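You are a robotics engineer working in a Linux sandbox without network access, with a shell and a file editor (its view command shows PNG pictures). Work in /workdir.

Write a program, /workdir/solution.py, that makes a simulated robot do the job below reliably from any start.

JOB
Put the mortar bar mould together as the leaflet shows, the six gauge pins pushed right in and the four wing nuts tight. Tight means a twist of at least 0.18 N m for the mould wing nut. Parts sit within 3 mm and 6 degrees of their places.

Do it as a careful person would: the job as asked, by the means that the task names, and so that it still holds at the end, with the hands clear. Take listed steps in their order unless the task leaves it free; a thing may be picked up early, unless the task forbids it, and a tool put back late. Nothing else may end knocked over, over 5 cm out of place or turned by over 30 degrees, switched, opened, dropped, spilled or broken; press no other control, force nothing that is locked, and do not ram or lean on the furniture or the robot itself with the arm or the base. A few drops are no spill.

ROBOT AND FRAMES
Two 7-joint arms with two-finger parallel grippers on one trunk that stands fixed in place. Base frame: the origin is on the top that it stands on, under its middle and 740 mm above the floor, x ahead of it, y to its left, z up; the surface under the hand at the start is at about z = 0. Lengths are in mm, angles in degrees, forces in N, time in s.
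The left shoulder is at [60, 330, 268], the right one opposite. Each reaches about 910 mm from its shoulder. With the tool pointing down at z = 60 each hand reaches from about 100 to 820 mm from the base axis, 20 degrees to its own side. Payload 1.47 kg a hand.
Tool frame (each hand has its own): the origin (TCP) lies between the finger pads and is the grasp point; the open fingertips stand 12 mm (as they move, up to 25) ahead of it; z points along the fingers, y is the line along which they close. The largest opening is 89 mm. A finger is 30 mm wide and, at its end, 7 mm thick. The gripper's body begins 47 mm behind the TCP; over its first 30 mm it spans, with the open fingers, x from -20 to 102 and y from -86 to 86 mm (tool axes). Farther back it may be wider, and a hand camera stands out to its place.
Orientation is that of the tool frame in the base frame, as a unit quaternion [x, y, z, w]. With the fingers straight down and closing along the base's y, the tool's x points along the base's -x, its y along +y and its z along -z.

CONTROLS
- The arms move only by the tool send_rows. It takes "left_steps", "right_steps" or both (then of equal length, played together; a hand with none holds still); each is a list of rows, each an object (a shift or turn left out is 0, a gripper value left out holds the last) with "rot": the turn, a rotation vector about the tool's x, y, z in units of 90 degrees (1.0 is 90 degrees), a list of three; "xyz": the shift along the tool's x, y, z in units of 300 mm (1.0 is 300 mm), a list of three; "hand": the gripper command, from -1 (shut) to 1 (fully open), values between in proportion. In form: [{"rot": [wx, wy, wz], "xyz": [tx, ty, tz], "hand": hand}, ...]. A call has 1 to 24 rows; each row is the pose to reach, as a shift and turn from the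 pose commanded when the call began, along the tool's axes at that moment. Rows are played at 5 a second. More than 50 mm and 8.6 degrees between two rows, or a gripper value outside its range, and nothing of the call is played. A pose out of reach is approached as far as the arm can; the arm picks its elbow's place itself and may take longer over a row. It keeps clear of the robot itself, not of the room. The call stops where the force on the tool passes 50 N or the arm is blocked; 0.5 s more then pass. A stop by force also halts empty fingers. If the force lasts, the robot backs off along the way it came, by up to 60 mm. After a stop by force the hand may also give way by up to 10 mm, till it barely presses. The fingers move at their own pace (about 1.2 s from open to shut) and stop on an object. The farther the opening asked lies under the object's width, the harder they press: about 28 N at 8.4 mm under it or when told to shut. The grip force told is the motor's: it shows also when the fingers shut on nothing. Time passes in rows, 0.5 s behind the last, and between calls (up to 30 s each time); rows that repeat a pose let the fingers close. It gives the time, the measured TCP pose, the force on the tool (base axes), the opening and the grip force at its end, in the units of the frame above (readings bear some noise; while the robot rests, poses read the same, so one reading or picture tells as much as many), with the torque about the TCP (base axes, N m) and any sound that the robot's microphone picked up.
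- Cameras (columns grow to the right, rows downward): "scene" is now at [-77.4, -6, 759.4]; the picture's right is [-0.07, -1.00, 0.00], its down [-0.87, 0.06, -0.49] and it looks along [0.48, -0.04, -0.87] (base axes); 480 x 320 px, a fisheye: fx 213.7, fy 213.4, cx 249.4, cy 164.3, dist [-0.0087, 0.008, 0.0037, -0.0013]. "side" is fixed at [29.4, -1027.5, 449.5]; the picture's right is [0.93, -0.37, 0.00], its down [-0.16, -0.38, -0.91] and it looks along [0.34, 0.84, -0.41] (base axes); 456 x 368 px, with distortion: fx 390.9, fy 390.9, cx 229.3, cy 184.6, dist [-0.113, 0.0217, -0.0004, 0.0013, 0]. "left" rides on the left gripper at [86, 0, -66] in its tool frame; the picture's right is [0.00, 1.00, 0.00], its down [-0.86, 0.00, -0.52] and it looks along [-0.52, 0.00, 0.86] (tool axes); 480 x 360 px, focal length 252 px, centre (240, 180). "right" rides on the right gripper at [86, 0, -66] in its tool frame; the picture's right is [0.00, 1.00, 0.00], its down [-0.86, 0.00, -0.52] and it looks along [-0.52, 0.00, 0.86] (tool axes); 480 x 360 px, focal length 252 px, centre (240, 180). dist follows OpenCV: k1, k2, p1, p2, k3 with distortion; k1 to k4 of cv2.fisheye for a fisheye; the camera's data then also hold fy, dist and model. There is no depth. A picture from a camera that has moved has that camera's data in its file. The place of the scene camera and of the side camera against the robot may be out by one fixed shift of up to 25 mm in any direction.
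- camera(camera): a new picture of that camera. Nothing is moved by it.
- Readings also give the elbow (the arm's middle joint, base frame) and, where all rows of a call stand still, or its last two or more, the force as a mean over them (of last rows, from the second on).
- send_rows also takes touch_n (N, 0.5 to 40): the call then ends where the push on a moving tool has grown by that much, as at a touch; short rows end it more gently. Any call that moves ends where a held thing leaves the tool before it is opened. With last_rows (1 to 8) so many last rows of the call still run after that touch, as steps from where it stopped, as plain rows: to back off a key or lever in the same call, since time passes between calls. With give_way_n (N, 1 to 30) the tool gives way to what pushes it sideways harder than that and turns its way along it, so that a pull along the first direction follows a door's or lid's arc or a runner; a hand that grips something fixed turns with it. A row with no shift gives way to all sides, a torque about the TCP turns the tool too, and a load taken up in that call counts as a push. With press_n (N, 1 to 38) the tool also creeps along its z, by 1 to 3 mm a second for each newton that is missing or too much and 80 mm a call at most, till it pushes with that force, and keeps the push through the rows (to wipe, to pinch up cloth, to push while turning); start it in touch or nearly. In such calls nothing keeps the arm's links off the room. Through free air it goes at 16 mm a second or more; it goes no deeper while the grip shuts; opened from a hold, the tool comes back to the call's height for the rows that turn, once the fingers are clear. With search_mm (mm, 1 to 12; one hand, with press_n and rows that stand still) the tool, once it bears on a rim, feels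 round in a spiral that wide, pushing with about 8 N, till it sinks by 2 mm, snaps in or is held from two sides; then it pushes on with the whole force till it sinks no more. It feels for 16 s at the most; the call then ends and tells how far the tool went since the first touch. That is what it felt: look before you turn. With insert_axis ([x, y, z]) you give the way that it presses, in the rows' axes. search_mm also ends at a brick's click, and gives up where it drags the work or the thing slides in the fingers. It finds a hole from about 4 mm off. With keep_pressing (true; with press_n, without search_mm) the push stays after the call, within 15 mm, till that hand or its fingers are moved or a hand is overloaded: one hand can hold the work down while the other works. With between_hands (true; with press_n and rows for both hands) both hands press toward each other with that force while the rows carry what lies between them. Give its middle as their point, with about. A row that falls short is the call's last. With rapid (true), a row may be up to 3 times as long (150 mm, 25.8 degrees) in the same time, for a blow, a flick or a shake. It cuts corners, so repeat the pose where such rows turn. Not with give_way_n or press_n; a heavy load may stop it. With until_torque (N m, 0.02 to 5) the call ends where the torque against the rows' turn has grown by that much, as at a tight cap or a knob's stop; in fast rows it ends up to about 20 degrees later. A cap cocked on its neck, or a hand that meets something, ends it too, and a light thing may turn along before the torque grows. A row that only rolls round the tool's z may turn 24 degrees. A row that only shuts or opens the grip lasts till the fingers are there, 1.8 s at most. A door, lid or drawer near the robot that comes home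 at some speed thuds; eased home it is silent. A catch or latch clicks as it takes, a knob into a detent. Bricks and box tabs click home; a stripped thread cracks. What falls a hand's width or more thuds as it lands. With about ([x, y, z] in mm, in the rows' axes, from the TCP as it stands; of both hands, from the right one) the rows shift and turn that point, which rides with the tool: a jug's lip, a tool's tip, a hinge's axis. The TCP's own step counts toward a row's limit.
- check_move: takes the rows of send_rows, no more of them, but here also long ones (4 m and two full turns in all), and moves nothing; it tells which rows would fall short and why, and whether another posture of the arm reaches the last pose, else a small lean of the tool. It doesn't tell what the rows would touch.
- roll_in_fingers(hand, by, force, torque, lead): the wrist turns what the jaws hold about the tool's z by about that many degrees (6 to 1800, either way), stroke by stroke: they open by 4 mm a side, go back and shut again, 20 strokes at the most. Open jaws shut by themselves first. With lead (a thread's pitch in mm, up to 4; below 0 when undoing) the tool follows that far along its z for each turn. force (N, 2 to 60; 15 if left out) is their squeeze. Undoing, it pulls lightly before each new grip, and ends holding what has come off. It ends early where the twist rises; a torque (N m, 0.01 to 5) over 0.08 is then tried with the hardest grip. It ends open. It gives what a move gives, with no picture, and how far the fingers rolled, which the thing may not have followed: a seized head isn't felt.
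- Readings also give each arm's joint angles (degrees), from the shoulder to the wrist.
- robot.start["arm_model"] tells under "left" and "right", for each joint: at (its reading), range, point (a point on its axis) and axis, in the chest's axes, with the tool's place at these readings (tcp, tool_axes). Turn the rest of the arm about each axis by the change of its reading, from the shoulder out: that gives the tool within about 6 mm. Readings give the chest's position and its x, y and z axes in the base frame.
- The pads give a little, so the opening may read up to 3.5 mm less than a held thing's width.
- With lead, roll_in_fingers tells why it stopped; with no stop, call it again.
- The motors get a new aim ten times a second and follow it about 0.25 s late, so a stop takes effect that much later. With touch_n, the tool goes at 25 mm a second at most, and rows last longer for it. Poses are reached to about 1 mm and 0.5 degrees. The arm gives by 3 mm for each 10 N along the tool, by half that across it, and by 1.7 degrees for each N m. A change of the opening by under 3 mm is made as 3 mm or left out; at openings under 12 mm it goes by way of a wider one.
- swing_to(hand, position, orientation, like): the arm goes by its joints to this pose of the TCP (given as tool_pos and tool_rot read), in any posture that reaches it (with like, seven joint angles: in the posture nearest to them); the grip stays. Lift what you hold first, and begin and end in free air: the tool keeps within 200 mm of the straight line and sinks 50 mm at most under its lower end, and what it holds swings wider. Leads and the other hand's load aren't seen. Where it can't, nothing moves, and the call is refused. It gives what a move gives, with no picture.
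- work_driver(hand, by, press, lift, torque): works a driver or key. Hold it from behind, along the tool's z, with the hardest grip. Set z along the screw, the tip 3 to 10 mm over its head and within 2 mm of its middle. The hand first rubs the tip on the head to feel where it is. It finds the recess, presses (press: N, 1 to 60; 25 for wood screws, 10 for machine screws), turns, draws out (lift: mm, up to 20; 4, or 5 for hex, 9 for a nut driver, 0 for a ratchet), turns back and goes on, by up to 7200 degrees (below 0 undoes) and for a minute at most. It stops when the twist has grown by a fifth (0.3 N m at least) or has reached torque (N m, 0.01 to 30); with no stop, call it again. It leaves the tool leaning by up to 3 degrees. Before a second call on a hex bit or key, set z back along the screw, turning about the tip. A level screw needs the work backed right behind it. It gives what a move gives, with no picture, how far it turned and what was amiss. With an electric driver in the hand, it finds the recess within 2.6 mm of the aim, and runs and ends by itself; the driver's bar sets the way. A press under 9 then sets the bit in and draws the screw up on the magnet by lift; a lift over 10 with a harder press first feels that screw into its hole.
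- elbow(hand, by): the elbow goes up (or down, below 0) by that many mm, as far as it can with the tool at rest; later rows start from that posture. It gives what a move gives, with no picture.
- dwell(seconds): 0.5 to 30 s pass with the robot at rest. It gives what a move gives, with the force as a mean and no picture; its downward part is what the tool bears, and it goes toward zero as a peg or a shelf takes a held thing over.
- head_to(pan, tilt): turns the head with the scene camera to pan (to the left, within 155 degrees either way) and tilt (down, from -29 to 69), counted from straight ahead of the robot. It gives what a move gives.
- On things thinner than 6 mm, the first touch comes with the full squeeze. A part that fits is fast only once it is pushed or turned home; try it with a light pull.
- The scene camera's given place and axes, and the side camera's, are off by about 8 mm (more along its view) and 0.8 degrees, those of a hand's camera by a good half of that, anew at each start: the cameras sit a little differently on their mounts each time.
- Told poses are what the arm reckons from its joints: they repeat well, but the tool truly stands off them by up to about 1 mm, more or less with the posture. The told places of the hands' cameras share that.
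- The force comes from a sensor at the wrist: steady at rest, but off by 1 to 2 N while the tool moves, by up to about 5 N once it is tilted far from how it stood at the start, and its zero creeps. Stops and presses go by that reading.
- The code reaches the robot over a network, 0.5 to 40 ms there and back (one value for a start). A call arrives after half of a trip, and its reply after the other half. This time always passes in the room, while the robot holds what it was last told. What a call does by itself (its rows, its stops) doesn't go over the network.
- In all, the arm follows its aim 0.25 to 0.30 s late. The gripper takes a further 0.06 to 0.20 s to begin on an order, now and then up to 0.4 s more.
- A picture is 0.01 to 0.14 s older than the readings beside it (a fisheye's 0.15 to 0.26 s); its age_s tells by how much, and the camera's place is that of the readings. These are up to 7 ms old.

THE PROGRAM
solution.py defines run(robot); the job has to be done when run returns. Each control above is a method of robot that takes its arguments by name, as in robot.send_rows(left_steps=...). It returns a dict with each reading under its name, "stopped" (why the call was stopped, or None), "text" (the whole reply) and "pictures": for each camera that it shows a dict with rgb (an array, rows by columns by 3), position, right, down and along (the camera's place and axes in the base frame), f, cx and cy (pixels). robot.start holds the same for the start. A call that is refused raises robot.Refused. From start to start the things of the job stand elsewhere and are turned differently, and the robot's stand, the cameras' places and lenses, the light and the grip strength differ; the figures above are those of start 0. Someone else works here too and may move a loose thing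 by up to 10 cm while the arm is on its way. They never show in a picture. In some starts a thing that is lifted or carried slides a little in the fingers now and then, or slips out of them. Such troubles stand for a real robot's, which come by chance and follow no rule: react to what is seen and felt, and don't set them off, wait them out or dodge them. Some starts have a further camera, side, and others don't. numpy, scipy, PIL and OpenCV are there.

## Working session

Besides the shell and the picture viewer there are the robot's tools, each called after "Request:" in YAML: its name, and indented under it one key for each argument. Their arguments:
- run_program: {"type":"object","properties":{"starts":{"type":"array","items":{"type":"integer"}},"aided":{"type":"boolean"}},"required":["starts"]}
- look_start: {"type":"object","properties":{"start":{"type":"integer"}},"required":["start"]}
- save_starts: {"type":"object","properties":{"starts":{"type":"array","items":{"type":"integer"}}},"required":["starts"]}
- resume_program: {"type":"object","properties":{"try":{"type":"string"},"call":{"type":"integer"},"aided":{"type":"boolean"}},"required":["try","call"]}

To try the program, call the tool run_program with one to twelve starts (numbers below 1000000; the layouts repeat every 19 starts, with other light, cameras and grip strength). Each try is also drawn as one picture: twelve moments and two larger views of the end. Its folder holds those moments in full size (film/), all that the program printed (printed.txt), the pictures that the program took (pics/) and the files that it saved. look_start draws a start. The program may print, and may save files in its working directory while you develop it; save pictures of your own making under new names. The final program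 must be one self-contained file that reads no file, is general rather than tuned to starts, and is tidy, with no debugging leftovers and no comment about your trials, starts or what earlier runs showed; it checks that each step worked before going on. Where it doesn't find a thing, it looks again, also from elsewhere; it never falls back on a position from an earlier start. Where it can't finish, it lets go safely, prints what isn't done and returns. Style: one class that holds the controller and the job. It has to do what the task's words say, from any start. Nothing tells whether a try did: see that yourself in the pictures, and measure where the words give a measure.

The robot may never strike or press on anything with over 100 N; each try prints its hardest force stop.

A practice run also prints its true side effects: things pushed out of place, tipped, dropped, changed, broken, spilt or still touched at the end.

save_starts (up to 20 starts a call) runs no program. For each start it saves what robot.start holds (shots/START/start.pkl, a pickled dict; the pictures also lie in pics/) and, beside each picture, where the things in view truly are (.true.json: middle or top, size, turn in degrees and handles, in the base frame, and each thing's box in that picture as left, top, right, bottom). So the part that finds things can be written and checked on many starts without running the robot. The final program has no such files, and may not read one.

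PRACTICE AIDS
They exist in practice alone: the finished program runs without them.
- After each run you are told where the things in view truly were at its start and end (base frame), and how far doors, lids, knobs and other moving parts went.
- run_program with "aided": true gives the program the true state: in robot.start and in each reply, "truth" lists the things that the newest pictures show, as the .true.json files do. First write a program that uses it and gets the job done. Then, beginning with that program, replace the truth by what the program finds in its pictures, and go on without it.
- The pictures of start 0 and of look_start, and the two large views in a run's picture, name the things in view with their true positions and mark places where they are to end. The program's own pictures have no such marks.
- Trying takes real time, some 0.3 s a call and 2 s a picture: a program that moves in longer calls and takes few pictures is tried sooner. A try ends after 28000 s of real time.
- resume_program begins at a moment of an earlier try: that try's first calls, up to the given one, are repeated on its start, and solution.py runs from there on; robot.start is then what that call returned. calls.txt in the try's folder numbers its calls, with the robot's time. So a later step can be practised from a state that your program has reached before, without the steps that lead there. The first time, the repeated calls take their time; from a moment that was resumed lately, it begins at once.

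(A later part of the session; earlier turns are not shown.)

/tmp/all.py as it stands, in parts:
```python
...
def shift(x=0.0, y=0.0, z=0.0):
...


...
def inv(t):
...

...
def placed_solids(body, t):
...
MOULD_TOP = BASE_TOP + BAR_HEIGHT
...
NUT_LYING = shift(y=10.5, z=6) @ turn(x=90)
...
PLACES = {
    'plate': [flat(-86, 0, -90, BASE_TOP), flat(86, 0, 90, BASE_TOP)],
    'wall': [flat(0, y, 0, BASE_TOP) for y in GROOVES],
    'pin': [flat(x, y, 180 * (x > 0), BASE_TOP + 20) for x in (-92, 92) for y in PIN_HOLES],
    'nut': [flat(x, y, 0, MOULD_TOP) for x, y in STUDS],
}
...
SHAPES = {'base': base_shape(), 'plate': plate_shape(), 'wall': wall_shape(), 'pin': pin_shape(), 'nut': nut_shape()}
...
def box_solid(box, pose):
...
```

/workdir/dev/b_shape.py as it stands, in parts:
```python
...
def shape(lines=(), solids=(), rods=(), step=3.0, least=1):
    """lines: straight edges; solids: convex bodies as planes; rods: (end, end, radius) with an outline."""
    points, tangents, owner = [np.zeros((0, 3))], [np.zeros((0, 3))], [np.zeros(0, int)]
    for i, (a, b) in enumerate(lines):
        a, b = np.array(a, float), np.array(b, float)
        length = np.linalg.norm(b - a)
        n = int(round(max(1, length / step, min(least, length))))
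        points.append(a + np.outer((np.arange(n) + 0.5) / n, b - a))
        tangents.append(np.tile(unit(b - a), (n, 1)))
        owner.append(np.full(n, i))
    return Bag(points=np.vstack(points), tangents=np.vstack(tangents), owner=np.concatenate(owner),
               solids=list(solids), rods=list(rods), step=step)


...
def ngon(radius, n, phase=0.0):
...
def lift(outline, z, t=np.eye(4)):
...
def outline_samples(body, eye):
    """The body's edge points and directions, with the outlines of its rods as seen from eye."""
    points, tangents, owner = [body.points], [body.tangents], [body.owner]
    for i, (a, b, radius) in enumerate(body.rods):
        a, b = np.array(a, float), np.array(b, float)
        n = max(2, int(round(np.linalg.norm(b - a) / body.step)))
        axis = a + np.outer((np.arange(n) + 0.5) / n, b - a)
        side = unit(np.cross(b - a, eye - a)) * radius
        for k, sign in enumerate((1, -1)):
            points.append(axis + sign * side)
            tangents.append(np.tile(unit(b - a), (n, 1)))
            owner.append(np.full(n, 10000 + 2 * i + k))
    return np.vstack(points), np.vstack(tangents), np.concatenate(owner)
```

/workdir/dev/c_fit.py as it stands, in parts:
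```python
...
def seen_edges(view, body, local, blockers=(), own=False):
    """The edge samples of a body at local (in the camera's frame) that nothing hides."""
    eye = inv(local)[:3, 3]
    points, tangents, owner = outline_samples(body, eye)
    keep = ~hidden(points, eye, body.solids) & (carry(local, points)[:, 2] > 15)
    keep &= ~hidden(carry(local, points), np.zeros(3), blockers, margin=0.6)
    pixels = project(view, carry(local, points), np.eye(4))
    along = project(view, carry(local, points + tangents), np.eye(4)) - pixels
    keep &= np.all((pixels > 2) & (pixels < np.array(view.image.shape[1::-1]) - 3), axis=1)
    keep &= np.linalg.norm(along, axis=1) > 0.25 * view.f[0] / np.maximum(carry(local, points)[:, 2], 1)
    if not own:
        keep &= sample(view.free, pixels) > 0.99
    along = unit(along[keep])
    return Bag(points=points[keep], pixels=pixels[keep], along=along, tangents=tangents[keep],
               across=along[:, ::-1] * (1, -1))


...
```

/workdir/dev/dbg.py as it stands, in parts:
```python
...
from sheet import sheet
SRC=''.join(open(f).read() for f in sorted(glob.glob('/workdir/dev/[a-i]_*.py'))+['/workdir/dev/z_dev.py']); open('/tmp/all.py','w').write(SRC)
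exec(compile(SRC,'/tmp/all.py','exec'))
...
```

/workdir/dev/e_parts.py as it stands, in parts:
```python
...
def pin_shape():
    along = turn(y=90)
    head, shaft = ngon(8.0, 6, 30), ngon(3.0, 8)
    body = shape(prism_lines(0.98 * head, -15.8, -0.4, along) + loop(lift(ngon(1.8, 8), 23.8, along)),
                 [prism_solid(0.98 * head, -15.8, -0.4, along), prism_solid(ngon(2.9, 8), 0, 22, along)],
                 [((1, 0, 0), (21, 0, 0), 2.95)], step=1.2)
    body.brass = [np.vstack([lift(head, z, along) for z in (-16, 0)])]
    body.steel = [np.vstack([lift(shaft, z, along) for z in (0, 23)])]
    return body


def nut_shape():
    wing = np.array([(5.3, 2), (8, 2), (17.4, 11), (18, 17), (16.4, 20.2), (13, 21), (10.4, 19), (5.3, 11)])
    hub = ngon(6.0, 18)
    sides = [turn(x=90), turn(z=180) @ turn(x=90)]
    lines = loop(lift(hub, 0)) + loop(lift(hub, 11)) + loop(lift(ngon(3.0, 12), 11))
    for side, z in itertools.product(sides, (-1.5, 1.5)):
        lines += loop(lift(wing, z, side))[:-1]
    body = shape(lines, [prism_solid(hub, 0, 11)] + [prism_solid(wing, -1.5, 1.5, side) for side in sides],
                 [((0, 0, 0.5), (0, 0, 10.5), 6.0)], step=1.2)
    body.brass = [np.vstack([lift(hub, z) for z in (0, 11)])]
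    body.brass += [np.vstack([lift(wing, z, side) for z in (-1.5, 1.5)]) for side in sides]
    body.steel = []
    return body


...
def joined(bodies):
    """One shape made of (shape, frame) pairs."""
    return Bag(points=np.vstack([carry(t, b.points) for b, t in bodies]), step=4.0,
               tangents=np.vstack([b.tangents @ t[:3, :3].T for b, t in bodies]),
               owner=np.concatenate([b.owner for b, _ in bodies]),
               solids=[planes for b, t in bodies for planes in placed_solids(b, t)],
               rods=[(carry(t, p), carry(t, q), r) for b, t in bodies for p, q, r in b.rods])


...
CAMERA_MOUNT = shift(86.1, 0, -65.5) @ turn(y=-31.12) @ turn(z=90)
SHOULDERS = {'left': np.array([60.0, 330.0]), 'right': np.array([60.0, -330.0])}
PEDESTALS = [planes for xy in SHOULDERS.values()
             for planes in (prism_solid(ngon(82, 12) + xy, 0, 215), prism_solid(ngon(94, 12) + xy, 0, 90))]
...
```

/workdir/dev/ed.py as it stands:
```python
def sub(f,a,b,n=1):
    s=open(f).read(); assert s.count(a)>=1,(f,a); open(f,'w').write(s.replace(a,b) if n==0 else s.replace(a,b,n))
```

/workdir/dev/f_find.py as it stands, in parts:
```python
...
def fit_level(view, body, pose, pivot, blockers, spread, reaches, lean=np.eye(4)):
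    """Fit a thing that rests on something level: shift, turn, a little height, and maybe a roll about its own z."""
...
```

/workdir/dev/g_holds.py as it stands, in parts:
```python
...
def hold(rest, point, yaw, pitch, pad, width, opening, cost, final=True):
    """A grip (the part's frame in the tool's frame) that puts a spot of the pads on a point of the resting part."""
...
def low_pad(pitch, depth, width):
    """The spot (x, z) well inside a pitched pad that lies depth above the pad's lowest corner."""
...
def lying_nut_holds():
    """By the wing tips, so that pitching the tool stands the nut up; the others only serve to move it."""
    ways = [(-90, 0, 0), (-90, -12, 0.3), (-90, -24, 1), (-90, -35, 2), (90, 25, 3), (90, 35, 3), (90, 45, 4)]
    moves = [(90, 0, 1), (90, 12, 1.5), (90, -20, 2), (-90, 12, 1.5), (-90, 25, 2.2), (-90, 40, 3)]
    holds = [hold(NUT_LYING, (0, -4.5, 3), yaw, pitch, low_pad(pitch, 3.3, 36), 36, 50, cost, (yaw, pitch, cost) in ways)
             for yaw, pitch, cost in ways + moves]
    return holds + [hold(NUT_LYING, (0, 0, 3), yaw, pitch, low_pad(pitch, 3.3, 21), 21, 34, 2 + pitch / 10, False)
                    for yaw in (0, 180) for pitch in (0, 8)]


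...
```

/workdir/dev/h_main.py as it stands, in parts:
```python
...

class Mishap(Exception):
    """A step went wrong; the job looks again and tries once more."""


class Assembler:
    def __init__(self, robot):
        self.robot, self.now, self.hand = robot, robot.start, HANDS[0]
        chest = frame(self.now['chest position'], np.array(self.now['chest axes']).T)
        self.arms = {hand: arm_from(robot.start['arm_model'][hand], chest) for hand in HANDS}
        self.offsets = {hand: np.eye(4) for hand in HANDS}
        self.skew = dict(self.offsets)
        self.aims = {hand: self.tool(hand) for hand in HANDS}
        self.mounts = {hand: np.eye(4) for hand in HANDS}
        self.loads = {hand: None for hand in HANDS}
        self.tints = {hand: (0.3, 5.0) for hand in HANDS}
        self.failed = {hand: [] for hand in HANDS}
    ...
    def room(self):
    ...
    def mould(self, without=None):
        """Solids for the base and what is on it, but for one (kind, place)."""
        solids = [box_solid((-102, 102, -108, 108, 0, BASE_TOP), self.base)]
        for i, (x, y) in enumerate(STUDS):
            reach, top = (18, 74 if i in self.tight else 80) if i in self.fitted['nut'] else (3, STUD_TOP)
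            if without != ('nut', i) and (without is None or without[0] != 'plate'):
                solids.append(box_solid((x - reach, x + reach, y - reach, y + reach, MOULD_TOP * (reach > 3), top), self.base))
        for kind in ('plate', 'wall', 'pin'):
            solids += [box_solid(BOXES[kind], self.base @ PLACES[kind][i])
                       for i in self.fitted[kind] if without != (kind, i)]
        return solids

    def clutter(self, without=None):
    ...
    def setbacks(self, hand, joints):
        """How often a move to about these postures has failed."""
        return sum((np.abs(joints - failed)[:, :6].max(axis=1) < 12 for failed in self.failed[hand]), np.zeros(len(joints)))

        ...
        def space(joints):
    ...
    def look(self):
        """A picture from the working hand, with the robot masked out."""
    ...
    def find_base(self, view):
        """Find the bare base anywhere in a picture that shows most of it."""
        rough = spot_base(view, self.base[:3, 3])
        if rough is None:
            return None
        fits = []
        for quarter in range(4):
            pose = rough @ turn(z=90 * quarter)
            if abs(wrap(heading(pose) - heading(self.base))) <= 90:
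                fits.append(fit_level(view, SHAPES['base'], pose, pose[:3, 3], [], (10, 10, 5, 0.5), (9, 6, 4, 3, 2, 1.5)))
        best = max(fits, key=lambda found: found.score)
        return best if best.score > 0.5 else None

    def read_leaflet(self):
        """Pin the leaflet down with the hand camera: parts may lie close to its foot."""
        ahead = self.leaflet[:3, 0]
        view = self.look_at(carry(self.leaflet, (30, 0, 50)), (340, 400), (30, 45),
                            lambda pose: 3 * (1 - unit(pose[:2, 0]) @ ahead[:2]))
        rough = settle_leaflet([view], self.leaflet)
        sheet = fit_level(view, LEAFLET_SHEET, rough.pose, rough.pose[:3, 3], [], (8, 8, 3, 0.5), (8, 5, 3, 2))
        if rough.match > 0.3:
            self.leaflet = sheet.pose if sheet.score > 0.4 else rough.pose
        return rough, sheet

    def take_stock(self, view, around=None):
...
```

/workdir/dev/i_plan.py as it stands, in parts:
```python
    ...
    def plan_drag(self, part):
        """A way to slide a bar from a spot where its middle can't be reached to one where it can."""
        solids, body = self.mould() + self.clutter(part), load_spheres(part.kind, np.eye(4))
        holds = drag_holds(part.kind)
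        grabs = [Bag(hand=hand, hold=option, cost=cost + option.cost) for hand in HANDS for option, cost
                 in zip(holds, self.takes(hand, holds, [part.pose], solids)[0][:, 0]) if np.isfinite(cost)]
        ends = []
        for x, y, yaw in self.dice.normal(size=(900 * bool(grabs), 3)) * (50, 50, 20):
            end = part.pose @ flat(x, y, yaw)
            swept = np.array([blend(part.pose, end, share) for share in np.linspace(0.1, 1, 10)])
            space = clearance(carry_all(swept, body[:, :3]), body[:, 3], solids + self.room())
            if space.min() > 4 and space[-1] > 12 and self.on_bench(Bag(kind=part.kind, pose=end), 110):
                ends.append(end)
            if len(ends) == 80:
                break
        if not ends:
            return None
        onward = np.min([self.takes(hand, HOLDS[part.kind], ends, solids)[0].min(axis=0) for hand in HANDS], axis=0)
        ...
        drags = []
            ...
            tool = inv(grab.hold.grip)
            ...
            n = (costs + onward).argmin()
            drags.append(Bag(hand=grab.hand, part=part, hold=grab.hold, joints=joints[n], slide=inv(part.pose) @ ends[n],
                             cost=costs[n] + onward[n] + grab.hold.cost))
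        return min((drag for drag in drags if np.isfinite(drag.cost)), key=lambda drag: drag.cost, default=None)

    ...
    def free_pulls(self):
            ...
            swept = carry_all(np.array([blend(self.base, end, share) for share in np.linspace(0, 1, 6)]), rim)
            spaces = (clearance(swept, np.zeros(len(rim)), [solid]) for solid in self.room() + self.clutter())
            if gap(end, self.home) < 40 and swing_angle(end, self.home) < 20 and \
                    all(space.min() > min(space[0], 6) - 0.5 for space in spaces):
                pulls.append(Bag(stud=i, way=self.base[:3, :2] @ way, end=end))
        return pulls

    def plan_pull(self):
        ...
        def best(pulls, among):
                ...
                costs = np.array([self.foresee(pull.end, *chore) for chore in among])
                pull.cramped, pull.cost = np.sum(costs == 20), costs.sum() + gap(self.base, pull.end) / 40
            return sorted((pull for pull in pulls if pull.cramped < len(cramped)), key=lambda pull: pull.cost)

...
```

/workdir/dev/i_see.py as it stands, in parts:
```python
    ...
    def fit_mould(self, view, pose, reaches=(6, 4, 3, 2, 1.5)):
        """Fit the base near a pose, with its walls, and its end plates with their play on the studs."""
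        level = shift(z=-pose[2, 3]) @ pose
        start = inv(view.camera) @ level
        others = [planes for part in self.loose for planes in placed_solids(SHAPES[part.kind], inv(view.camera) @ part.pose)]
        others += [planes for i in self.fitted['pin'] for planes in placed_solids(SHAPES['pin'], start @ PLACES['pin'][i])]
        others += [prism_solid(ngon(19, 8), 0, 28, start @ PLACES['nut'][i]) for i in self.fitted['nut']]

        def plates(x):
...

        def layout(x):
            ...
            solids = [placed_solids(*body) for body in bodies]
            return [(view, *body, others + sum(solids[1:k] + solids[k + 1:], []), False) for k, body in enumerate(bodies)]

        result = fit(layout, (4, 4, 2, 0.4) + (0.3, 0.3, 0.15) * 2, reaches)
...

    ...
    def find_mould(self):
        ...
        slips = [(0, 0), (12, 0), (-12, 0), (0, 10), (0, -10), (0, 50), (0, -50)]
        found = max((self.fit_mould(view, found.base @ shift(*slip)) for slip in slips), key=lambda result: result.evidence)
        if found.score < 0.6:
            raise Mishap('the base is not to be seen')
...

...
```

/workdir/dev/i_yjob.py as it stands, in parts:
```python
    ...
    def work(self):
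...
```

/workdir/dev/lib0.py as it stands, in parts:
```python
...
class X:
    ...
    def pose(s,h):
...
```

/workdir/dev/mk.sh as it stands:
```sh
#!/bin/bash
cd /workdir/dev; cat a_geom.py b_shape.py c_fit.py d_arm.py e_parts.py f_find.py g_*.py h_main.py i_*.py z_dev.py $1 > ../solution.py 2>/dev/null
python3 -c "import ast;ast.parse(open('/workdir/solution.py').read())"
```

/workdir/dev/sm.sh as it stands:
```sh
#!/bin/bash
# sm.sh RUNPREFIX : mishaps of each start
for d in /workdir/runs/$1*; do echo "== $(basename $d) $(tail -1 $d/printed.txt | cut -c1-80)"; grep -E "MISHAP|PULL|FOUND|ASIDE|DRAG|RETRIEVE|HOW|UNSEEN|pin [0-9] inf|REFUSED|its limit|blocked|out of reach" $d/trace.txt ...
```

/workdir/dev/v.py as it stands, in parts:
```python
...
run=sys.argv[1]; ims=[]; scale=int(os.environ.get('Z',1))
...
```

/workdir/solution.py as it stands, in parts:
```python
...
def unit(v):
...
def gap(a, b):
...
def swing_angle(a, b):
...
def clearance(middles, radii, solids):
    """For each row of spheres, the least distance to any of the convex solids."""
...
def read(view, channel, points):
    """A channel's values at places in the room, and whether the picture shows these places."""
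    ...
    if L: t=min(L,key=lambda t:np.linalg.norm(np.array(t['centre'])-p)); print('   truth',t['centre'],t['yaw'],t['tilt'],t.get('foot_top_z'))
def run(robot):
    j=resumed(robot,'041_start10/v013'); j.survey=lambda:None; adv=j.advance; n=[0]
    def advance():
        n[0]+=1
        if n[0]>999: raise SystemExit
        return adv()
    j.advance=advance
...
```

```bash
cd /workdir/runs; grep -c "" */trace.txt | awk -F: '$2>500{print $1}' | wc -l; grep -E "MISHAP.*(slipped|slid)" */trace.txt | sed -E 's/trace.txt: *# MISHAP//; s/Mishap//' | cut -c1-150 | head -40
```

```text
25
027_start0/ ('the nut has slid in the fingers') ['advance', 'fit_next', 'deliver']
027_start3/ ('the nut has slid in the fingers') ['advance', 'fit_next', 'deliver']
027_start3/ ('the nut slipped out of the fingers') ['advance', 'fit_next', 'deliver', 'set_aside', 'set_aside', 'travel', 'check_load']
030_start1/ ('the nut slipped out of the fingers') ['fit_next', 'deliver', 'set_aside', 'set_aside', 'travel', 'check_load']
030_start9/ ('the pin slipped out of the fingers') ['fit_next', 'deliver', 'travel', 'check_load']
030_start9/ ('the nut slipped out of the fingers') ['fit_next', 'deliver', 'set_aside', 'set_aside', 'glide', 'play', 'check_load']
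030_start9/ ('the nut slipped out of the fingers') ['fit_next', 'deliver', 'travel', 'check_load']
037_start9/ ('the pin slipped out of the fingers') ['advance', 'fit_next', 'retrieve', 'retrieve', 'take_up', 'move', 'glide', 'play', 'check_load']
037_start9/ ('the pin slipped out of the fingers') ['advance', 'fit_next', 'deliver', 'set_aside', 'set_aside', 'travel', 'check_load']
038_start9/ ('the pin slipped out of the fingers') ['advance', 'fit_next', 'retrieve', 'retrieve', 'take_up', 'move', 'glide', 'play', 'check_load']
039_start9/ ('the nut slipped out of the fingers') ['advance', 'fit_next', 'deliver', 'start_nut', 'feel_in', 'wiggle', 'play', 'check_load']
040_start5/ ('the nut slipped out of the fingers') ['fit_next', 'deliver', 'start_nut', 'feel_in', 'wiggle', 'play', 'check_load']
041_start7/ ('the wall has slid in the fingers') ['fit_next', 'deliver']
```

```bash
cd /workdir/dev; python3 - <<'E'
from ed import sub
import re,glob
sub('b_shape.py','''    points, tangents, owner = [np.zeros((0, 3))], [np.zeros((0, 3))], [np.zeros(0, int)]
    for i, (a, b) in enumerate(lines):''','''    points, tangents = [], []
    for a, b in lines:''')
sub('b_shape.py','''        owner.append(np.full(n, i))
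    return Bag(points=np.vstack(points), tangents=np.vstack(tangents), owner=np.concatenate(owner),
               solids=list(solids), rods=list(rods), step=step)''','''    return Bag(points=np.vstack(points), tangents=np.vstack(tangents), solids=list(solids), rods=list(rods), step=step)''')
sub('b_shape.py','''    points, tangents, owner = [body.points], [body.tangents], [body.owner]
    for i, (a, b, radius) in enumerate(body.rods):''','''    points, tangents = [body.points], [body.tangents]
    for a, b, radius in body.rods:''')
sub('b_shape.py','''        for k, sign in enumerate((1, -1)):
            points.append(axis + sign * side)
            tangents.append(np.tile(unit(b - a), (n, 1)))
            owner.append(np.full(n, 10000 + 2 * i + k))
    return np.vstack(points), np.vstack(tangents), np.concatenate(owner)''','''        points += [axis + side, axis - side]
        tangents.append(np.tile(unit(b - a), (2 * n, 1)))
    return np.vstack(points), np.vstack(tangents)''')
sub('c_fit.py','points, tangents, owner = outline_samples','points, tangents = outline_samples')
sub('e_parts.py','''               owner=np.concatenate([b.owner for b, _ in bodies]),
''','')
sub('e_parts.py','''    body.steel = [np.vstack([lift(shaft, z, along) for z in (0, 23)])]
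''','')
sub('e_parts.py','''    body.steel = []
''','')
sub('e_parts.py','head, shaft = ngon(8.0, 6, 30), ngon(3.0, 8)','head = ngon(8.0, 6, 30)')
sub('e_parts.py','''SHOULDERS = {'left': np.array([60.0, 330.0]), 'right': np.array([60.0, -330.0])}''','''SHOULDERS = [(60.0, 330.0), (60.0, -330.0)]''')
s=open('e_parts.py').read().replace('SHOULDERS.values()','SHOULDERS'); open('e_parts.py','w').write(s)
sub('h_main.py','''        return rough, sheet
''','')
sub('h_main.py','''class Mishap(Exception):
    """A step went wrong; the job looks again and tries once more."""


class Assembler:
''','''class Assembler:
    """Runs the robot and does the job; a step that goes wrong raises RuntimeError, and is tried anew after a look."""

''')
for f in glob.glob('[a-i]_*.py')+['z_dev.py','v.py']:
    s=open(f).read().replace('Mishap','RuntimeError'); open(f,'w').write(s)
sub('i_yjob.py','except (RuntimeError, ValueError, cv2.error, self.robot.Refused) as mishap:','except (RuntimeError, ValueError, LookupError, cv2.error, self.robot.Refused) as mishap:')
sub('i_plan.py','''            spaces = (clearance(swept, np.zeros(len(rim)), [solid]) for solid in self.room() + self.clutter())
            if gap(end, self.home) < 40 and swing_angle(end, self.home) < 20 and \\
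                    all(space.min() > min(space[0], 6) - 0.5 for space in spaces):
                pulls.append(Bag(stud=i, way=self.base[:3, :2] @ way, end=end))
''','''            if gap(end, self.home) > 40 or swing_angle(end, self.home) > 20:
                continue
            spaces = [clearance(swept, np.zeros(len(rim)), [solid]) for solid in self.room() + self.clutter()]
            if all(space.min() > min(space[0], 6) - 0.5 for space in spaces):
                crowding = sum(max(min(space[0], 35) - space[-1], 0) for space in spaces)
                pulls.append(Bag(stud=i, way=self.base[:3, :2] @ way, end=end, crowding=crowding))
''')
sub('i_plan.py','''                pull.cramped, pull.cost = np.sum(costs == 20), costs.sum() + gap(self.base, pull.end) / 40
''','''                pull.cramped = np.sum(costs == 20)
                pull.cost = costs.sum() + gap(self.base, pull.end) / 40 + pull.crowding / 12
''')
E
cat > mk.py <<'E'
import sys,glob,re,ast
parts=[open(f).read().strip('\n') for f in sorted(glob.glob('/workdir/dev/[a-i]_*.py'))]
text=parts[0]
for p in parts[1:]: text+=('\n\n' if p.startswith('    ') else '\n\n\n')+p
text=re.sub(r'\n{4,}','\n\n\n',text)
if sys.argv[1]=='final': text+='\n\n\ndef run(robot):\n    Assembler(robot).work()\n'
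else: text+='\n\n\n'+open('/workdir/dev/z_dev.py').read()+open(sys.argv[1]).read()
ast.parse(text); open('/workdir/solution.py','w').write(text)
E
printf '#!/bin/bash\ncd /workdir/dev; python3 mk.py $1\n' > mk.sh; sed -i 's/s\/Mishap\\(\/\//s\/RuntimeError\\(\/\//' sm.sh; ./mk.sh final; python3 -m pyflakes ../solution.py 2>&1 | head; awk 'length>120{print FILENAME": "FNR": "length}' [a-i]_*.py; wc ../solution.py; python3 - <<'E'
import ast,re
src=open('/workdir/solution.py').read(); t=ast.parse(src)
names=[n.name for n in ast.walk(t) if isinstance(n,ast.FunctionDef)]+[x.id for n in t.body if isinstance(n,ast.Assign) for x in ast.walk(n.targets[0]) if isinstance(x,ast.Name)]
print([n for n in names if len(re.findall(r'\b'+n+r'\b',src))<2])
E
```

```text
python3.13: No module named pyflakes
g_holds.py: 45: 121
h_main.py: 108: 127
h_main.py: 142: 124
h_main.py: 401: 123
i_plan.py: 122: 121
i_see.py: 8: 125
i_see.py: 9: 123
i_see.py: 20: 122
i_see.py: 56: 124
  2471  15859 128950 ../solution.py
['__init__']
```

```bash
cd /workdir/dev; python3 - <<'E'
from ed import sub
sub('g_holds.py','''    holds = [hold(NUT_LYING, (0, -4.5, 3), yaw, pitch, low_pad(pitch, 3.3, 36), 36, 50, cost, (yaw, pitch, cost) in ways)
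             for yaw, pitch, cost in ways + moves]''','''    holds = [hold(NUT_LYING, (0, -4.5, 3), yaw, pitch, low_pad(pitch, 3.3, 36), 36, 50, cost, group is ways)
             for group in (ways, moves) for yaw, pitch, cost in group]''')
sub('h_main.py','''                solids.append(box_solid((x - reach, x + reach, y - reach, y + reach, MOULD_TOP * (reach > 3), top), self.base))''','''                box = (x - reach, x + reach, y - reach, y + reach, MOULD_TOP * (reach > 3), top)
                solids.append(box_solid(box, self.base))''')
sub('h_main.py','''        return sum((np.abs(joints - failed)[:, :6].max(axis=1) < 12 for failed in self.failed[hand]), np.zeros(len(joints)))''','''        near = (np.abs(joints - failed)[:, :6].max(axis=1) < 12 for failed in self.failed[hand])
        return sum(near, np.zeros(len(joints)))''')
sub('h_main.py','''                fits.append(fit_level(view, SHAPES['base'], pose, pose[:3, 3], [], (10, 10, 5, 0.5), (9, 6, 4, 3, 2, 1.5)))''','''                fits.append(fit_level(view, SHAPES['base'], pose, pose[:3, 3], [], (10, 10, 5, 0.5),
                                      (9, 6, 4, 3, 2, 1.5)))''')
sub('i_plan.py','''            drags.append(Bag(hand=grab.hand, part=part, hold=grab.hold, joints=joints[n], slide=inv(part.pose) @ ends[n],
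                             cost=costs[n] + onward[n] + grab.hold.cost))''','''            drags.append(Bag(hand=grab.hand, part=part, hold=grab.hold, joints=joints[n],
                             slide=inv(part.pose) @ ends[n], cost=costs[n] + onward[n] + grab.hold.cost))''')
sub('i_see.py','''        level = shift(z=-pose[2, 3]) @ pose
        start = inv(view.camera) @ level
        others = [planes for part in self.loose for planes in placed_solids(SHAPES[part.kind], inv(view.camera) @ part.pose)]
        others += [planes for i in self.fitted['pin'] for planes in placed_solids(SHAPES['pin'], start @ PLACES['pin'][i])]
''','''        level = shift(z=-pose[2, 3]) @ pose
        start = inv(view.camera) @ level
        things = [(SHAPES[part.kind], inv(view.camera) @ part.pose) for part in self.loose]
        things += [(SHAPES['pin'], start @ PLACES['pin'][i]) for i in self.fitted['pin']]
        others = [planes for thing in things for planes in placed_solids(*thing)]
''')
sub('i_see.py','''            return [(view, *body, others + sum(solids[1:k] + solids[k + 1:], []), False) for k, body in enumerate(bodies)]''','''            return [(view, *body, others + sum(solids[1:k] + solids[k + 1:], []), False)
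                    for k, body in enumerate(bodies)]''')
sub('i_see.py','''        found = max((self.fit_mould(view, found.base @ shift(*slip)) for slip in slips), key=lambda result: result.evidence)''','''        found = max((self.fit_mould(view, found.base @ shift(*slip)) for slip in slips),
                    key=lambda result: result.evidence)''')
E
awk 'length>120{print FILENAME": "FNR": "length}' [a-i]_*.py; ./mk.sh rf.py; timeout 500 python3 t4.py 10 2>&1 | tail -5
```

```text
10 46s plR10(1,0) RELAY-plL0(22,0) plR0(1,0) waR0(0,0) waR0(1,0) waL0(2,1) waL10(1,1) piL0(1,1) piL0(1,1) piL0(2,1) piR0(2,1) RELAY-piL0(21,4) piR5(5,2) NOPICK pin [array([600.68, 436.56])] nuR4(1,0) lyR0(1,0) lyL0(1,1) nuL2(4,3)
```

Request:
run_program:
  starts: [19,20,21,22,28,33,34,35,36,37]
  aided: true

```text
start 19: the program ran to its end; ended at 1558 s after 869 calls; force stops 0; side effects: none; picture: runs/045_start19/film.png
truly, at the start (base frame, mm): mould base middle [313.0, -81.0, 33.0], turned 82.0 degrees; end plate middle [260.0, 227.0, 20.0], turned -12.0 degrees; gauge pin middle [326.0, 273.0, 7.0], turned -171.0 degrees; gauge pin middle [471.0, 72.0, 7.0], turned -44.0 degrees; gauge pin middle [408.0, 101.0, 7.0], turned -147.0 degrees; mould wall middle [123.0, 64.0, 20.0], turned 114.0 degrees; mould wall middle [579.0, 220.0, 20.0], turned 80.0 degrees; end plate middle [135.0, -508.0, 20.0], turned 166.0 degrees; gauge pin middle [295.0, -392.0, 7.0], turned 110.0 degrees; gauge pin middle [484.0, -285.0, 7.0], turned -114.0 degrees; gauge pin middle [476.0, -349.0, 7.0], turned 177.0 degrees; mould wall middle [325.0, -512.0, 20.0], turned 71.0 degrees; mould wall middle [258.0, -277.0, 20.0], turned -16.0 degrees; mould wing nut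 middle [478.0, -64.0, 6.0], turned -139.0 degrees; mould wing nut middle [421.0, 162.0, 11.0], turned -93.0 degrees; mould wing nut middle [489.0, -218.0, 6.0], turned 91.0 degrees
truly, at the end (base frame, mm): mould base middle [313.0, -81.0, 33.0], turned 82.0 degrees; end plate middle [326.0, 3.0, 32.0], turned -98.0 degrees; gauge pin middle [277.0, 13.0, 32.0], turned -99.0 degrees; gauge pin middle [350.0, -175.0, 32.0], turned 82.0 degrees; gauge pin middle [251.0, -161.0, 32.0], turned 82.0 degrees; mould wall middle [288.0, -78.0, 32.0], turned 82.0 degrees; mould wall middle [387.0, -92.0, 32.0], turned 82.0 degrees; end plate middle [301.0, -166.0, 32.0], turned 82.0 degrees; gauge pin middle [301.0, -169.0, 32.0], turned 83.0 degrees; gauge pin middle [327.0, 6.0, 32.0], turned -100.0 degrees; gauge pin middle [375.0, -1.0, 32.0], turned -97.0 degrees; mould wall middle [338.0, -85.0, 32.0], turned -98.0 degrees; mould wall middle [239.0, -71.0, 32.0], turned -98.0 degrees; mould wing nut middle [211.0, -154.0, 63.0], turned -85.0 degrees; mould wing nut middle [415.0, -9.0, 63.0], turned -122.0 degrees; mould wing nut middle [391.0, -179.0, 63.0], turned -160.0 degrees
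The mould is assembled and its nuts are tight.

start 20: the program ran to its end; ended at 1412 s after 802 calls; force stops 0; side effects: none; picture: runs/045_start20/film.png
truly, at the start (base frame, mm): mould base middle [453.0, 46.0, 33.0], turned 90.0 degrees; end plate middle [205.0, -205.0, 20.0], turned 92.0 degrees; gauge pin middle [285.0, -18.0, 7.0], turned -19.0 degrees; gauge pin middle [153.0, 52.0, 7.0], turned -8.0 degrees; gauge pin middle [246.0, 176.0, 7.0], turned 80.0 degrees; mould wall middle [206.0, -142.0, 20.0], turned 176.0 degrees; mould wall middle [93.0, 41.0, 20.0], turned 97.0 degrees; end plate middle [463.0, -189.0, 20.0], turned -92.0 degrees; gauge pin middle [642.0, -38.0, 7.0], turned 155.0 degrees; gauge pin middle [754.0, 103.0, 7.0], turned -179.0 degrees; gauge pin middle [599.0, 118.0, 7.0], turned 42.0 degrees; mould wall middle [753.0, -198.0, 20.0], turned -163.0 degrees; mould wall middle [868.0, -57.0, 20.0], turned 175.0 degrees; mould wing nut middle [324.0, 187.0, 6.0], turned -179.0 degrees; mould wing nut middle [251.0, 119.0, 6.0], turned 132.0 degrees; mould wing nut middle [672.0, 131.0, 11.0], turned -37.0 degrees
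truly, at the end (base frame, mm): mould base middle [453.0, 46.0, 33.0], turned 90.0 degrees; end plate middle [452.0, -39.0, 32.0], turned 90.0 degrees; gauge pin middle [453.0, 134.0, 32.0], turned -90.0 degrees; gauge pin middle [503.0, 134.0, 32.0], turned -89.0 degrees; gauge pin middle [452.0, -42.0, 32.0], turned 89.0 degrees; mould wall middle [528.0, 46.0, 32.0], turned -90.0 degrees; mould wall middle [378.0, 46.0, 32.0], turned 90.0 degrees; end plate middle [453.0, 132.0, 32.0], turned -90.0 degrees; gauge pin middle [502.0, -42.0, 32.0], turned 90.0 degrees; gauge pin middle [402.0, -42.0, 32.0], turned 90.0 degrees; gauge pin middle [403.0, 134.0, 32.0], turned -90.0 degrees; mould wall middle [478.0, 46.0, 32.0], turned -90.0 degrees; mould wall middle [428.0, 46.0, 32.0], turned -90.0 degrees; mould wing nut middle [336.0, -34.0, 11.0], turned -79.0 degrees; mould wing nut middle [544.0, -40.0, 69.0], turned 177.0 degrees; mould wing nut middle [544.0, 132.0, 69.0], turned -4.0 degrees
Giving up: advance did not succeed
Not done: 1 x nut not fitted, 4 x nut not tight

start 21: the program ran to its end; ended at 1841 s after 1051 calls; force stops 0; side effects: none; picture: runs/045_start21/film.png
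truly, at the start (base frame, mm): mould base middle [301.0, -62.0, 33.0], turned 13.0 degrees; end plate middle [238.0, 269.0, 20.0], turned 28.0 degrees; gauge pin middle [325.0, 137.0, 7.0], turned 84.0 degrees; gauge pin middle [343.0, 232.0, 7.0], turned -110.0 degrees; gauge pin middle [466.0, 204.0, 7.0], turned -107.0 degrees; mould wall middle [88.0, 93.0, 20.0], turned 81.0 degrees; mould wall middle [585.0, 200.0, 20.0], turned -19.0 degrees; end plate middle [282.0, -258.0, 20.0], turned 94.0 degrees; gauge pin middle [164.0, -430.0, 7.0], turned -69.0 degrees; gauge pin middle [417.0, -258.0, 7.0], turned 64.0 degrees; gauge pin middle [433.0, -342.0, 7.0], turned 74.0 degrees; mould wall middle [119.0, -156.0, 20.0], turned 86.0 degrees; mould wall middle [532.0, -460.0, 20.0], turned 1.0 degrees; mould wing nut middle [461.0, -92.0, 11.0], turned -114.0 degrees; mould wing nut middle [480.0, 87.0, 6.0], turned 160.0 degrees; mould wing nut middle [467.0, -200.0, 6.0], turned 1.0 degrees
truly, at the end (base frame, mm): mould base middle [301.0, -62.0, 33.0], turned 13.0 degrees; end plate middle [384.0, -43.0, 32.0], turned -167.0 degrees; gauge pin middle [204.0, -33.0, 32.0], turned 12.0 degrees; gauge pin middle [376.0, 6.0, 32.0], turned -164.0 degrees; gauge pin middle [398.0, -91.0, 32.0], turned -167.0 degrees; mould wall middle [295.0, -38.0, 32.0], turned 13.0 degrees; mould wall middle [284.0, 11.0, 32.0], turned 13.0 degrees; end plate middle [217.0, -81.0, 32.0], turned 13.0 degrees; gauge pin middle [226.0, -131.0, 32.0], turned 13.0 degrees; gauge pin middle [387.0, -43.0, 32.0], turned -168.0 degrees; gauge pin middle [215.0, -82.0, 32.0], turned 13.0 degrees; mould wall middle [306.0, -87.0, 32.0], turned 13.0 degrees; mould wall middle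 [317.0, -135.0, 32.0], turned 13.0 degrees; mould wing nut middle [404.0, -133.0, 63.0], turned -145.0 degrees; mould wing nut middle [237.0, -170.0, 63.0], turned -155.0 degrees; mould wing nut middle [365.0, 45.0, 63.0], turned -86.0 degrees
The mould is assembled and its nuts are tight.

start 22: the program ran to its end; ended at 1318 s after 776 calls; force stops 0; side effects: none; picture: runs/045_start22/film.png
truly, at the start (base frame, mm): mould base middle [346.0, -4.0, 33.0], turned -8.0 degrees; end plate middle [241.0, 177.0, 20.0], turned 70.0 degrees; gauge pin middle [404.0, 178.0, 7.0], turned 9.0 degrees; gauge pin middle [403.0, 228.0, 7.0], turned -125.0 degrees; gauge pin middle [511.0, 281.0, 7.0], turned -148.0 degrees; mould wall middle [279.0, 355.0, 20.0], turned 88.0 degrees; mould wall middle [465.0, 395.0, 20.0], turned -65.0 degrees; end plate middle [394.0, -178.0, 20.0], turned 82.0 degrees; gauge pin middle [369.0, -239.0, 7.0], turned -170.0 degrees; gauge pin middle [388.0, -324.0, 7.0], turned -147.0 degrees; gauge pin middle [471.0, -235.0, 7.0], turned 95.0 degrees; mould wall middle [227.0, -365.0, 20.0], turned 48.0 degrees; mould wall middle [115.0, -54.0, 20.0], turned 111.0 degrees; mould wing nut middle [512.0, 209.0, 6.0], turned 67.0 degrees; mould wing nut middle [518.0, 150.0, 6.0], turned 104.0 degrees; mould wing nut middle [520.0, 53.0, 6.0], turned 57.0 degrees
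truly, at the end (base frame, mm): mould base middle [346.0, -4.0, 33.0], turned -8.0 degrees; end plate middle [431.0, -16.0, 32.0], turned 172.0 degrees; gauge pin middle [259.0, 8.0, 32.0], turned -8.0 degrees; gauge pin middle [440.0, 33.0, 32.0], turned 172.0 degrees; gauge pin middle [251.0, -42.0, 32.0], turned -9.0 degrees; mould wall middle [349.0, 20.0, 32.0], turned 172.0 degrees; mould wall middle [356.0, 70.0, 32.0], turned -8.0 degrees; end plate middle [261.0, 7.0, 32.0], turned -8.0 degrees; gauge pin middle [427.0, -66.0, 32.0], turned 173.0 degrees; gauge pin middle [265.0, 58.0, 32.0], turned -11.0 degrees; gauge pin middle [433.0, -17.0, 32.0], turned 172.0 degrees; mould wall middle [336.0, -79.0, 32.0], turned -8.0 degrees; mould wall middle [343.0, -29.0, 32.0], turned 172.0 degrees; mould wing nut middle [273.0, 98.0, 69.0], turned -38.0 degrees; mould wing nut middle [269.0, -83.0, 24.0], turned -1.0 degrees; mould wing nut middle [444.0, 74.0, 63.0], turned 32.0 degrees
Giving up: advance did not succeed
Not done: 1 x nut not fitted, 3 x nut not tight

start 28: the program ran to its end; ended at 1801 s after 1109 calls; force stops 0; side effects: none; picture: runs/045_start28/film.png
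truly, at the start (base frame, mm): mould base middle [465.0, -18.0, 33.0], turned -179.0 degrees; end plate middle [643.0, 115.0, 20.0], turned -175.0 degrees; gauge pin middle [653.0, -109.0, 7.0], turned 167.0 degrees; gauge pin middle [704.0, -23.0, 7.0], turned -33.0 degrees; gauge pin middle [752.0, -169.0, 7.0], turned 14.0 degrees; mould wall middle [794.0, 207.0, 20.0], turned 108.0 degrees; mould wall middle [861.0, 18.0, 20.0], turned 169.0 degrees; end plate middle [290.0, 17.0, 20.0], turned 170.0 degrees; gauge pin middle [166.0, -153.0, 7.0], turned -1.0 degrees; gauge pin middle [178.0, -46.0, 7.0], turned 8.0 degrees; gauge pin middle [316.0, -139.0, 7.0], turned 17.0 degrees; mould wall middle [225.0, 224.0, 20.0], turned 100.0 degrees; mould wall middle [100.0, -16.0, 20.0], turned 75.0 degrees; mould wing nut middle [480.0, -175.0, 6.0], turned 29.0 degrees; mould wing nut middle [684.0, -196.0, 11.0], turned -157.0 degrees; mould wing nut middle [334.0, -188.0, 6.0], turned 100.0 degrees
truly, at the end (base frame, mm): mould base middle [465.0, -18.0, 33.0], turned -179.0 degrees; end plate middle [550.0, -18.0, 32.0], turned -179.0 degrees; gauge pin middle [552.0, 32.0, 32.0], turned -179.0 degrees; gauge pin middle [553.0, -67.0, 32.0], turned -179.0 degrees; gauge pin middle [376.0, 31.0, 32.0], turned 1.0 degrees; mould wall middle [466.0, -93.0, 32.0], turned 1.0 degrees; mould wall middle [465.0, -43.0, 32.0], turned -180.0 degrees; end plate middle [379.0, -19.0, 32.0], turned 1.0 degrees; gauge pin middle [377.0, -69.0, 32.0], turned 1.0 degrees; gauge pin middle [377.0, -19.0, 32.0], turned 1.0 degrees; gauge pin middle [322.0, -168.0, 7.0], turned 65.0 degrees; mould wall middle [463.0, 57.0, 32.0], turned -179.0 degrees; mould wall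 middle [464.0, 7.0, 32.0], turned 0.0 degrees; mould wing nut middle [480.0, -175.0, 6.0], turned 29.0 degrees; mould wing nut middle [684.0, -196.0, 11.0], turned -157.0 degrees; mould wing nut middle [335.0, -189.0, 6.0], turned 97.0 degrees
Giving up: advance did not succeed
Not done: 1 x pin not fitted, 4 x nut not fitted, pins not checked, 4 x nut not tight

start 33: the program ran to its end; ended at 629 s after 325 calls; force stops 0; side effects: none; picture: runs/045_start33/film.png
truly, at the start (base frame, mm): mould base middle [337.0, -19.0, 33.0], turned -180.0 degrees; end plate middle [215.0, 230.0, 20.0], turned -112.0 degrees; gauge pin middle [293.0, 146.0, 7.0], turned -61.0 degrees; gauge pin middle [473.0, 194.0, 7.0], turned -53.0 degrees; gauge pin middle [592.0, 210.0, 7.0], turned 38.0 degrees; mould wall middle [541.0, 319.0, 20.0], turned -5.0 degrees; mould wall middle [176.0, 131.0, 20.0], turned -168.0 degrees; end plate middle [316.0, -232.0, 20.0], turned 90.0 degrees; gauge pin middle [293.0, -456.0, 7.0], turned 102.0 degrees; gauge pin middle [425.0, -404.0, 7.0], turned -36.0 degrees; gauge pin middle [443.0, -449.0, 7.0], turned 9.0 degrees; mould wall middle [333.0, -297.0, 20.0], turned -23.0 degrees; mould wall middle [188.0, -381.0, 20.0], turned 118.0 degrees; mould wing nut middle [511.0, -93.0, 6.0], turned -1.0 degrees; mould wing nut middle [475.0, 96.0, 6.0], turned -55.0 degrees; mould wing nut middle [513.0, -32.0, 6.0], turned -152.0 degrees
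truly, at the end (base frame, mm): mould base middle [337.0, -19.0, 33.0], turned -180.0 degrees; end plate middle [410.0, -38.0, 32.0], turned 180.0 degrees; gauge pin middle [293.0, 146.0, 7.0], turned -61.0 degrees; gauge pin middle [473.0, 194.0, 7.0], turned -53.0 degrees; gauge pin middle [592.0, 210.0, 7.0], turned 38.0 degrees; mould wall middle [541.0, 319.0, 20.0], turned -5.0 degrees; mould wall middle [159.0, 1.0, 20.0], turned -120.0 degrees; end plate middle [251.0, -18.0, 32.0], turned 0.0 degrees; gauge pin middle [293.0, -456.0, 7.0], turned 102.0 degrees; gauge pin middle [425.0, -404.0, 7.0], turned -36.0 degrees; gauge pin middle [443.0, -449.0, 7.0], turned 9.0 degrees; mould wall middle [333.0, -297.0, 20.0], turned -23.0 degrees; mould wall middle [188.0, -381.0, 20.0], turned 118.0 degrees; mould wing nut middle [511.0, -93.0, 6.0], turned -1.0 degrees; mould wing nut middle [475.0, 96.0, 6.0], turned -55.0 degrees; mould wing nut middle [513.0, -32.0, 6.0], turned -152.0 degrees
Giving up: advance did not succeed
Not done: 4 x wall not fitted, 6 x pin not fitted, 4 x nut not fitted, pins not checked, 4 x nut not tight

start 34: the program ran to its end; ended at 1519 s after 850 calls; force stops 0; side effects: none; picture: runs/045_start34/film.png
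truly, at the start (base frame, mm): mould base middle [396.0, -195.0, 33.0], turned -46.0 degrees; end plate middle [184.0, -105.0, 20.0], turned -112.0 degrees; gauge pin middle [258.0, 209.0, 7.0], turned -29.0 degrees; gauge pin middle [310.0, -36.0, 7.0], turned -64.0 degrees; gauge pin middle [263.0, 16.0, 7.0], turned -45.0 degrees; mould wall middle [44.0, -170.0, 20.0], turned 170.0 degrees; mould wall middle [58.0, 59.0, 20.0], turned -47.0 degrees; end plate middle [573.0, -278.0, 20.0], turned 139.0 degrees; gauge pin middle [509.0, -418.0, 7.0], turned 49.0 degrees; gauge pin middle [620.0, -379.0, 7.0], turned 98.0 degrees; gauge pin middle [702.0, -318.0, 7.0], turned 39.0 degrees; mould wall middle [336.0, -479.0, 20.0], turned -51.0 degrees; mould wall middle [620.0, -470.0, 20.0], turned -143.0 degrees; mould wing nut middle [316.0, 52.0, 6.0], turned 154.0 degrees; mould wing nut middle [287.0, 145.0, 6.0], turned 49.0 degrees; mould wing nut middle [543.0, -101.0, 11.0], turned -64.0 degrees
truly, at the end (base frame, mm): mould base middle [396.0, -195.0, 33.0], turned -46.0 degrees; end plate middle [337.0, -134.0, 32.0], turned -46.0 degrees; gauge pin middle [493.0, -224.0, 32.0], turned 134.0 degrees; gauge pin middle [334.0, -132.0, 32.0], turned -44.0 degrees; gauge pin middle [370.0, -98.0, 32.0], turned -45.0 degrees; mould wall middle [343.0, -248.0, 32.0], turned 134.0 degrees; mould wall middle [414.0, -178.0, 32.0], turned -46.0 degrees; end plate middle [456.0, -257.0, 32.0], turned 134.0 degrees; gauge pin middle [422.0, -294.0, 32.0], turned 134.0 degrees; gauge pin middle [457.0, -259.0, 32.0], turned 134.0 degrees; gauge pin middle [299.0, -168.0, 32.0], turned -45.0 degrees; mould wall middle [378.0, -213.0, 32.0], turned -46.0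 degrees; mould wall middle [450.0, -143.0, 32.0], turned -46.0 degrees; mould wing nut middle [522.0, -193.0, 63.0], turned -159.0 degrees; mould wing nut middle [401.0, -70.0, 63.0], turned -11.0 degrees; mould wing nut middle [392.0, -321.0, 63.0], turned -59.0 degrees
The mould is assembled and its nuts are tight.

start 35: the program ran to its end; ended at 1800 s after 1010 calls; force stops 0; side effects: none; picture: runs/045_start35/film.png
truly, at the start (base frame, mm): mould base middle [379.0, -128.0, 33.0], turned 127.0 degrees; end plate middle [134.0, 104.0, 20.0], turned -136.0 degrees; gauge pin middle [290.0, 168.0, 7.0], turned -12.0 degrees; gauge pin middle [269.0, -8.0, 7.0], turned -74.0 degrees; gauge pin middle [261.0, 116.0, 7.0], turned -47.0 degrees; mould wall middle [169.0, -198.0, 20.0], turned 146.0 degrees; mould wall middle [77.0, 71.0, 20.0], turned 134.0 degrees; end plate middle [467.0, -314.0, 20.0], turned -13.0 degrees; gauge pin middle [576.0, -345.0, 7.0], turned -75.0 degrees; gauge pin middle [572.0, -408.0, 7.0], turned 135.0 degrees; gauge pin middle [676.0, -257.0, 7.0], turned 29.0 degrees; mould wall middle [469.0, -515.0, 20.0], turned -50.0 degrees; mould wall middle [680.0, -423.0, 20.0], turned -122.0 degrees; mould wing nut middle [320.0, 53.0, 11.0], turned -14.0 degrees; mould wing nut middle [403.0, 62.0, 11.0], turned -30.0 degrees; mould wing nut middle [578.0, -91.0, 6.0], turned -73.0 degrees
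truly, at the end (base frame, mm): mould base middle [379.0, -128.0, 33.0], turned 127.0 degrees; end plate middle [431.0, -196.0, 32.0], turned 127.0 degrees; gauge pin middle [326.0, -58.0, 32.0], turned -53.0 degrees; gauge pin middle [472.0, -168.0, 32.0], turned 126.0 degrees; gauge pin middle [366.0, -28.0, 32.0], turned -52.0 degrees; mould wall middle [320.0, -173.0, 32.0], turned 127.0 degrees; mould wall middle [399.0, -113.0, 32.0], turned 127.0 degrees; end plate middle [328.0, -60.0, 32.0], turned -53.0 degrees; gauge pin middle [286.0, -88.0, 32.0], turned -53.0 degrees; gauge pin middle [433.0, -198.0, 32.0], turned 128.0 degrees; gauge pin middle [393.0, -229.0, 32.0], turned 127.0 degrees; mould wall middle [359.0, -143.0, 32.0], turned -53.0 degrees; mould wall middle [439.0, -83.0, 32.0], turned -53.0 degrees; mould wing nut middle [400.0, -4.0, 63.0], turned -51.0 degrees; mould wing nut middle [504.0, -141.0, 63.0], turned -92.0 degrees; mould wing nut middle [255.0, -115.0, 63.0], turned -124.0 degrees
The mould is assembled and its nuts are tight.

start 36: the program ran to its end; ended at 1513 s after 855 calls; force stops 0; side effects: none; picture: runs/045_start36/film.png
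truly, at the start (base frame, mm): mould base middle [338.0, -87.0, 33.0], turned 3.0 degrees; end plate middle [487.0, 335.0, 20.0], turned -165.0 degrees; gauge pin middle [406.0, 281.0, 7.0], turned -170.0 degrees; gauge pin middle [452.0, 183.0, 7.0], turned 154.0 degrees; gauge pin middle [599.0, 209.0, 7.0], turned -58.0 degrees; mould wall middle [296.0, 357.0, 20.0], turned -83.0 degrees; mould wall middle [168.0, 123.0, 20.0], turned -40.0 degrees; end plate middle [152.0, -124.0, 20.0], turned -157.0 degrees; gauge pin middle [423.0, -347.0, 7.0], turned -100.0 degrees; gauge pin middle [516.0, -333.0, 7.0], turned -71.0 degrees; mould wall middle [214.0, -402.0, 20.0], turned -178.0 degrees; mould wall middle [416.0, -440.0, 20.0], turned -154.0 degrees; mould wing nut middle [363.0, 148.0, 6.0], turned -14.0 degrees; mould wing nut middle [475.0, 124.0, 6.0], turned 96.0 degrees; mould wing nut middle [408.0, -235.0, 11.0], turned -81.0 degrees; mould wing nut middle [451.0, -274.0, 11.0], turned -89.0 degrees
truly, at the end (base frame, mm): mould base middle [338.0, -87.0, 33.0], turned 3.0 degrees; end plate middle [424.0, -82.0, 32.0], turned -177.0 degrees; gauge pin middle [253.0, -143.0, 32.0], turned 4.0 degrees; gauge pin middle [423.0, -32.0, 32.0], turned -176.0 degrees; gauge pin middle [248.0, -43.0, 32.0], turned 3.0 degrees; mould wall middle [334.0, -13.0, 32.0], turned 3.0 degrees; mould wall middle [342.0, -162.0, 32.0], turned -177.0 degrees; end plate middle [253.0, -93.0, 32.0], turned 3.0 degrees; gauge pin middle [250.0, -93.0, 32.0], turned 4.0 degrees; gauge pin middle [427.0, -82.0, 32.0], turned -176.0 degrees; gauge pin middle [429.0, -132.0, 32.0], turned -177.0 degrees; mould wall middle [337.0, -63.0, 32.0], turned 3.0 degrees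; mould wall middle [340.0, -112.0, 32.0], turned -177.0 degrees; mould wing nut middle [419.0, 8.0, 63.0], turned -77.0 degrees; mould wing nut middle [247.0, -1.0, 63.0], turned -8.0 degrees; mould wing nut middle [257.0, -183.0, 63.0], turned -105.0 degrees
The mould is assembled and its nuts are tight.

start 37: the program ran to its end; ended at 1492 s after 836 calls; force stops 0; side effects: none; picture: runs/045_start37/film.png
truly, at the start (base frame, mm): mould base middle [313.0, 29.0, 33.0], turned 98.0 degrees; end plate middle [368.0, 177.0, 20.0], turned -87.0 degrees; gauge pin middle [416.0, 335.0, 7.0], turned -168.0 degrees; gauge pin middle [415.0, 237.0, 7.0], turned -104.0 degrees; gauge pin middle [484.0, 341.0, 7.0], turned -61.0 degrees; mould wall middle [200.0, 278.0, 20.0], turned 42.0 degrees; mould wall middle [341.0, 304.0, 20.0], turned 81.0 degrees; end plate middle [380.0, -187.0, 20.0], turned 92.0 degrees; gauge pin middle [322.0, -273.0, 7.0], turned 168.0 degrees; gauge pin middle [380.0, -296.0, 7.0], turned 121.0 degrees; gauge pin middle [365.0, -134.0, 7.0], turned 80.0 degrees; mould wall middle [290.0, -449.0, 20.0], turned -50.0 degrees; mould wall middle [238.0, -244.0, 20.0], turned -82.0 degrees; mould wing nut middle [516.0, -14.0, 6.0], turned 93.0 degrees; mould wing nut middle [489.0, 276.0, 6.0], turned 144.0 degrees; mould wing nut middle [468.0, -107.0, 6.0], turned -174.0 degrees
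truly, at the end (base frame, mm): mould base middle [313.0, 28.0, 33.0], turned 98.0 degrees; end plate middle [302.0, 113.0, 32.0], turned -82.0 degrees; gauge pin middle [324.0, -59.0, 32.0], turned 98.0 degrees; gauge pin middle [351.0, 122.0, 32.0], turned -82.0 degrees; gauge pin middle [301.0, 116.0, 32.0], turned -82.0 degrees; mould wall middle [238.0, 18.0, 32.0], turned 97.0 degrees; mould wall middle [337.0, 32.0, 32.0], turned 97.0 degrees; end plate middle [323.0, -56.0, 32.0], turned 98.0 degrees; gauge pin middle [275.0, -66.0, 32.0], turned 98.0 degrees; gauge pin middle [252.0, 109.0, 32.0], turned -84.0 degrees; gauge pin middle [373.0, -52.0, 32.0], turned 97.0 degrees; mould wall middle [288.0, 25.0, 32.0], turned 97.0 degrees; mould wall middle [387.0, 38.0, 32.0], turned -83.0 degrees; mould wing nut middle [211.0, 102.0, 63.0], turned 28.0 degrees; mould wing nut middle [392.0, 126.0, 63.0], turned -81.0 degrees; mould wing nut middle [414.0, -45.0, 63.0], turned -157.0 degrees
The mould is assembled and its nuts are tight.
```

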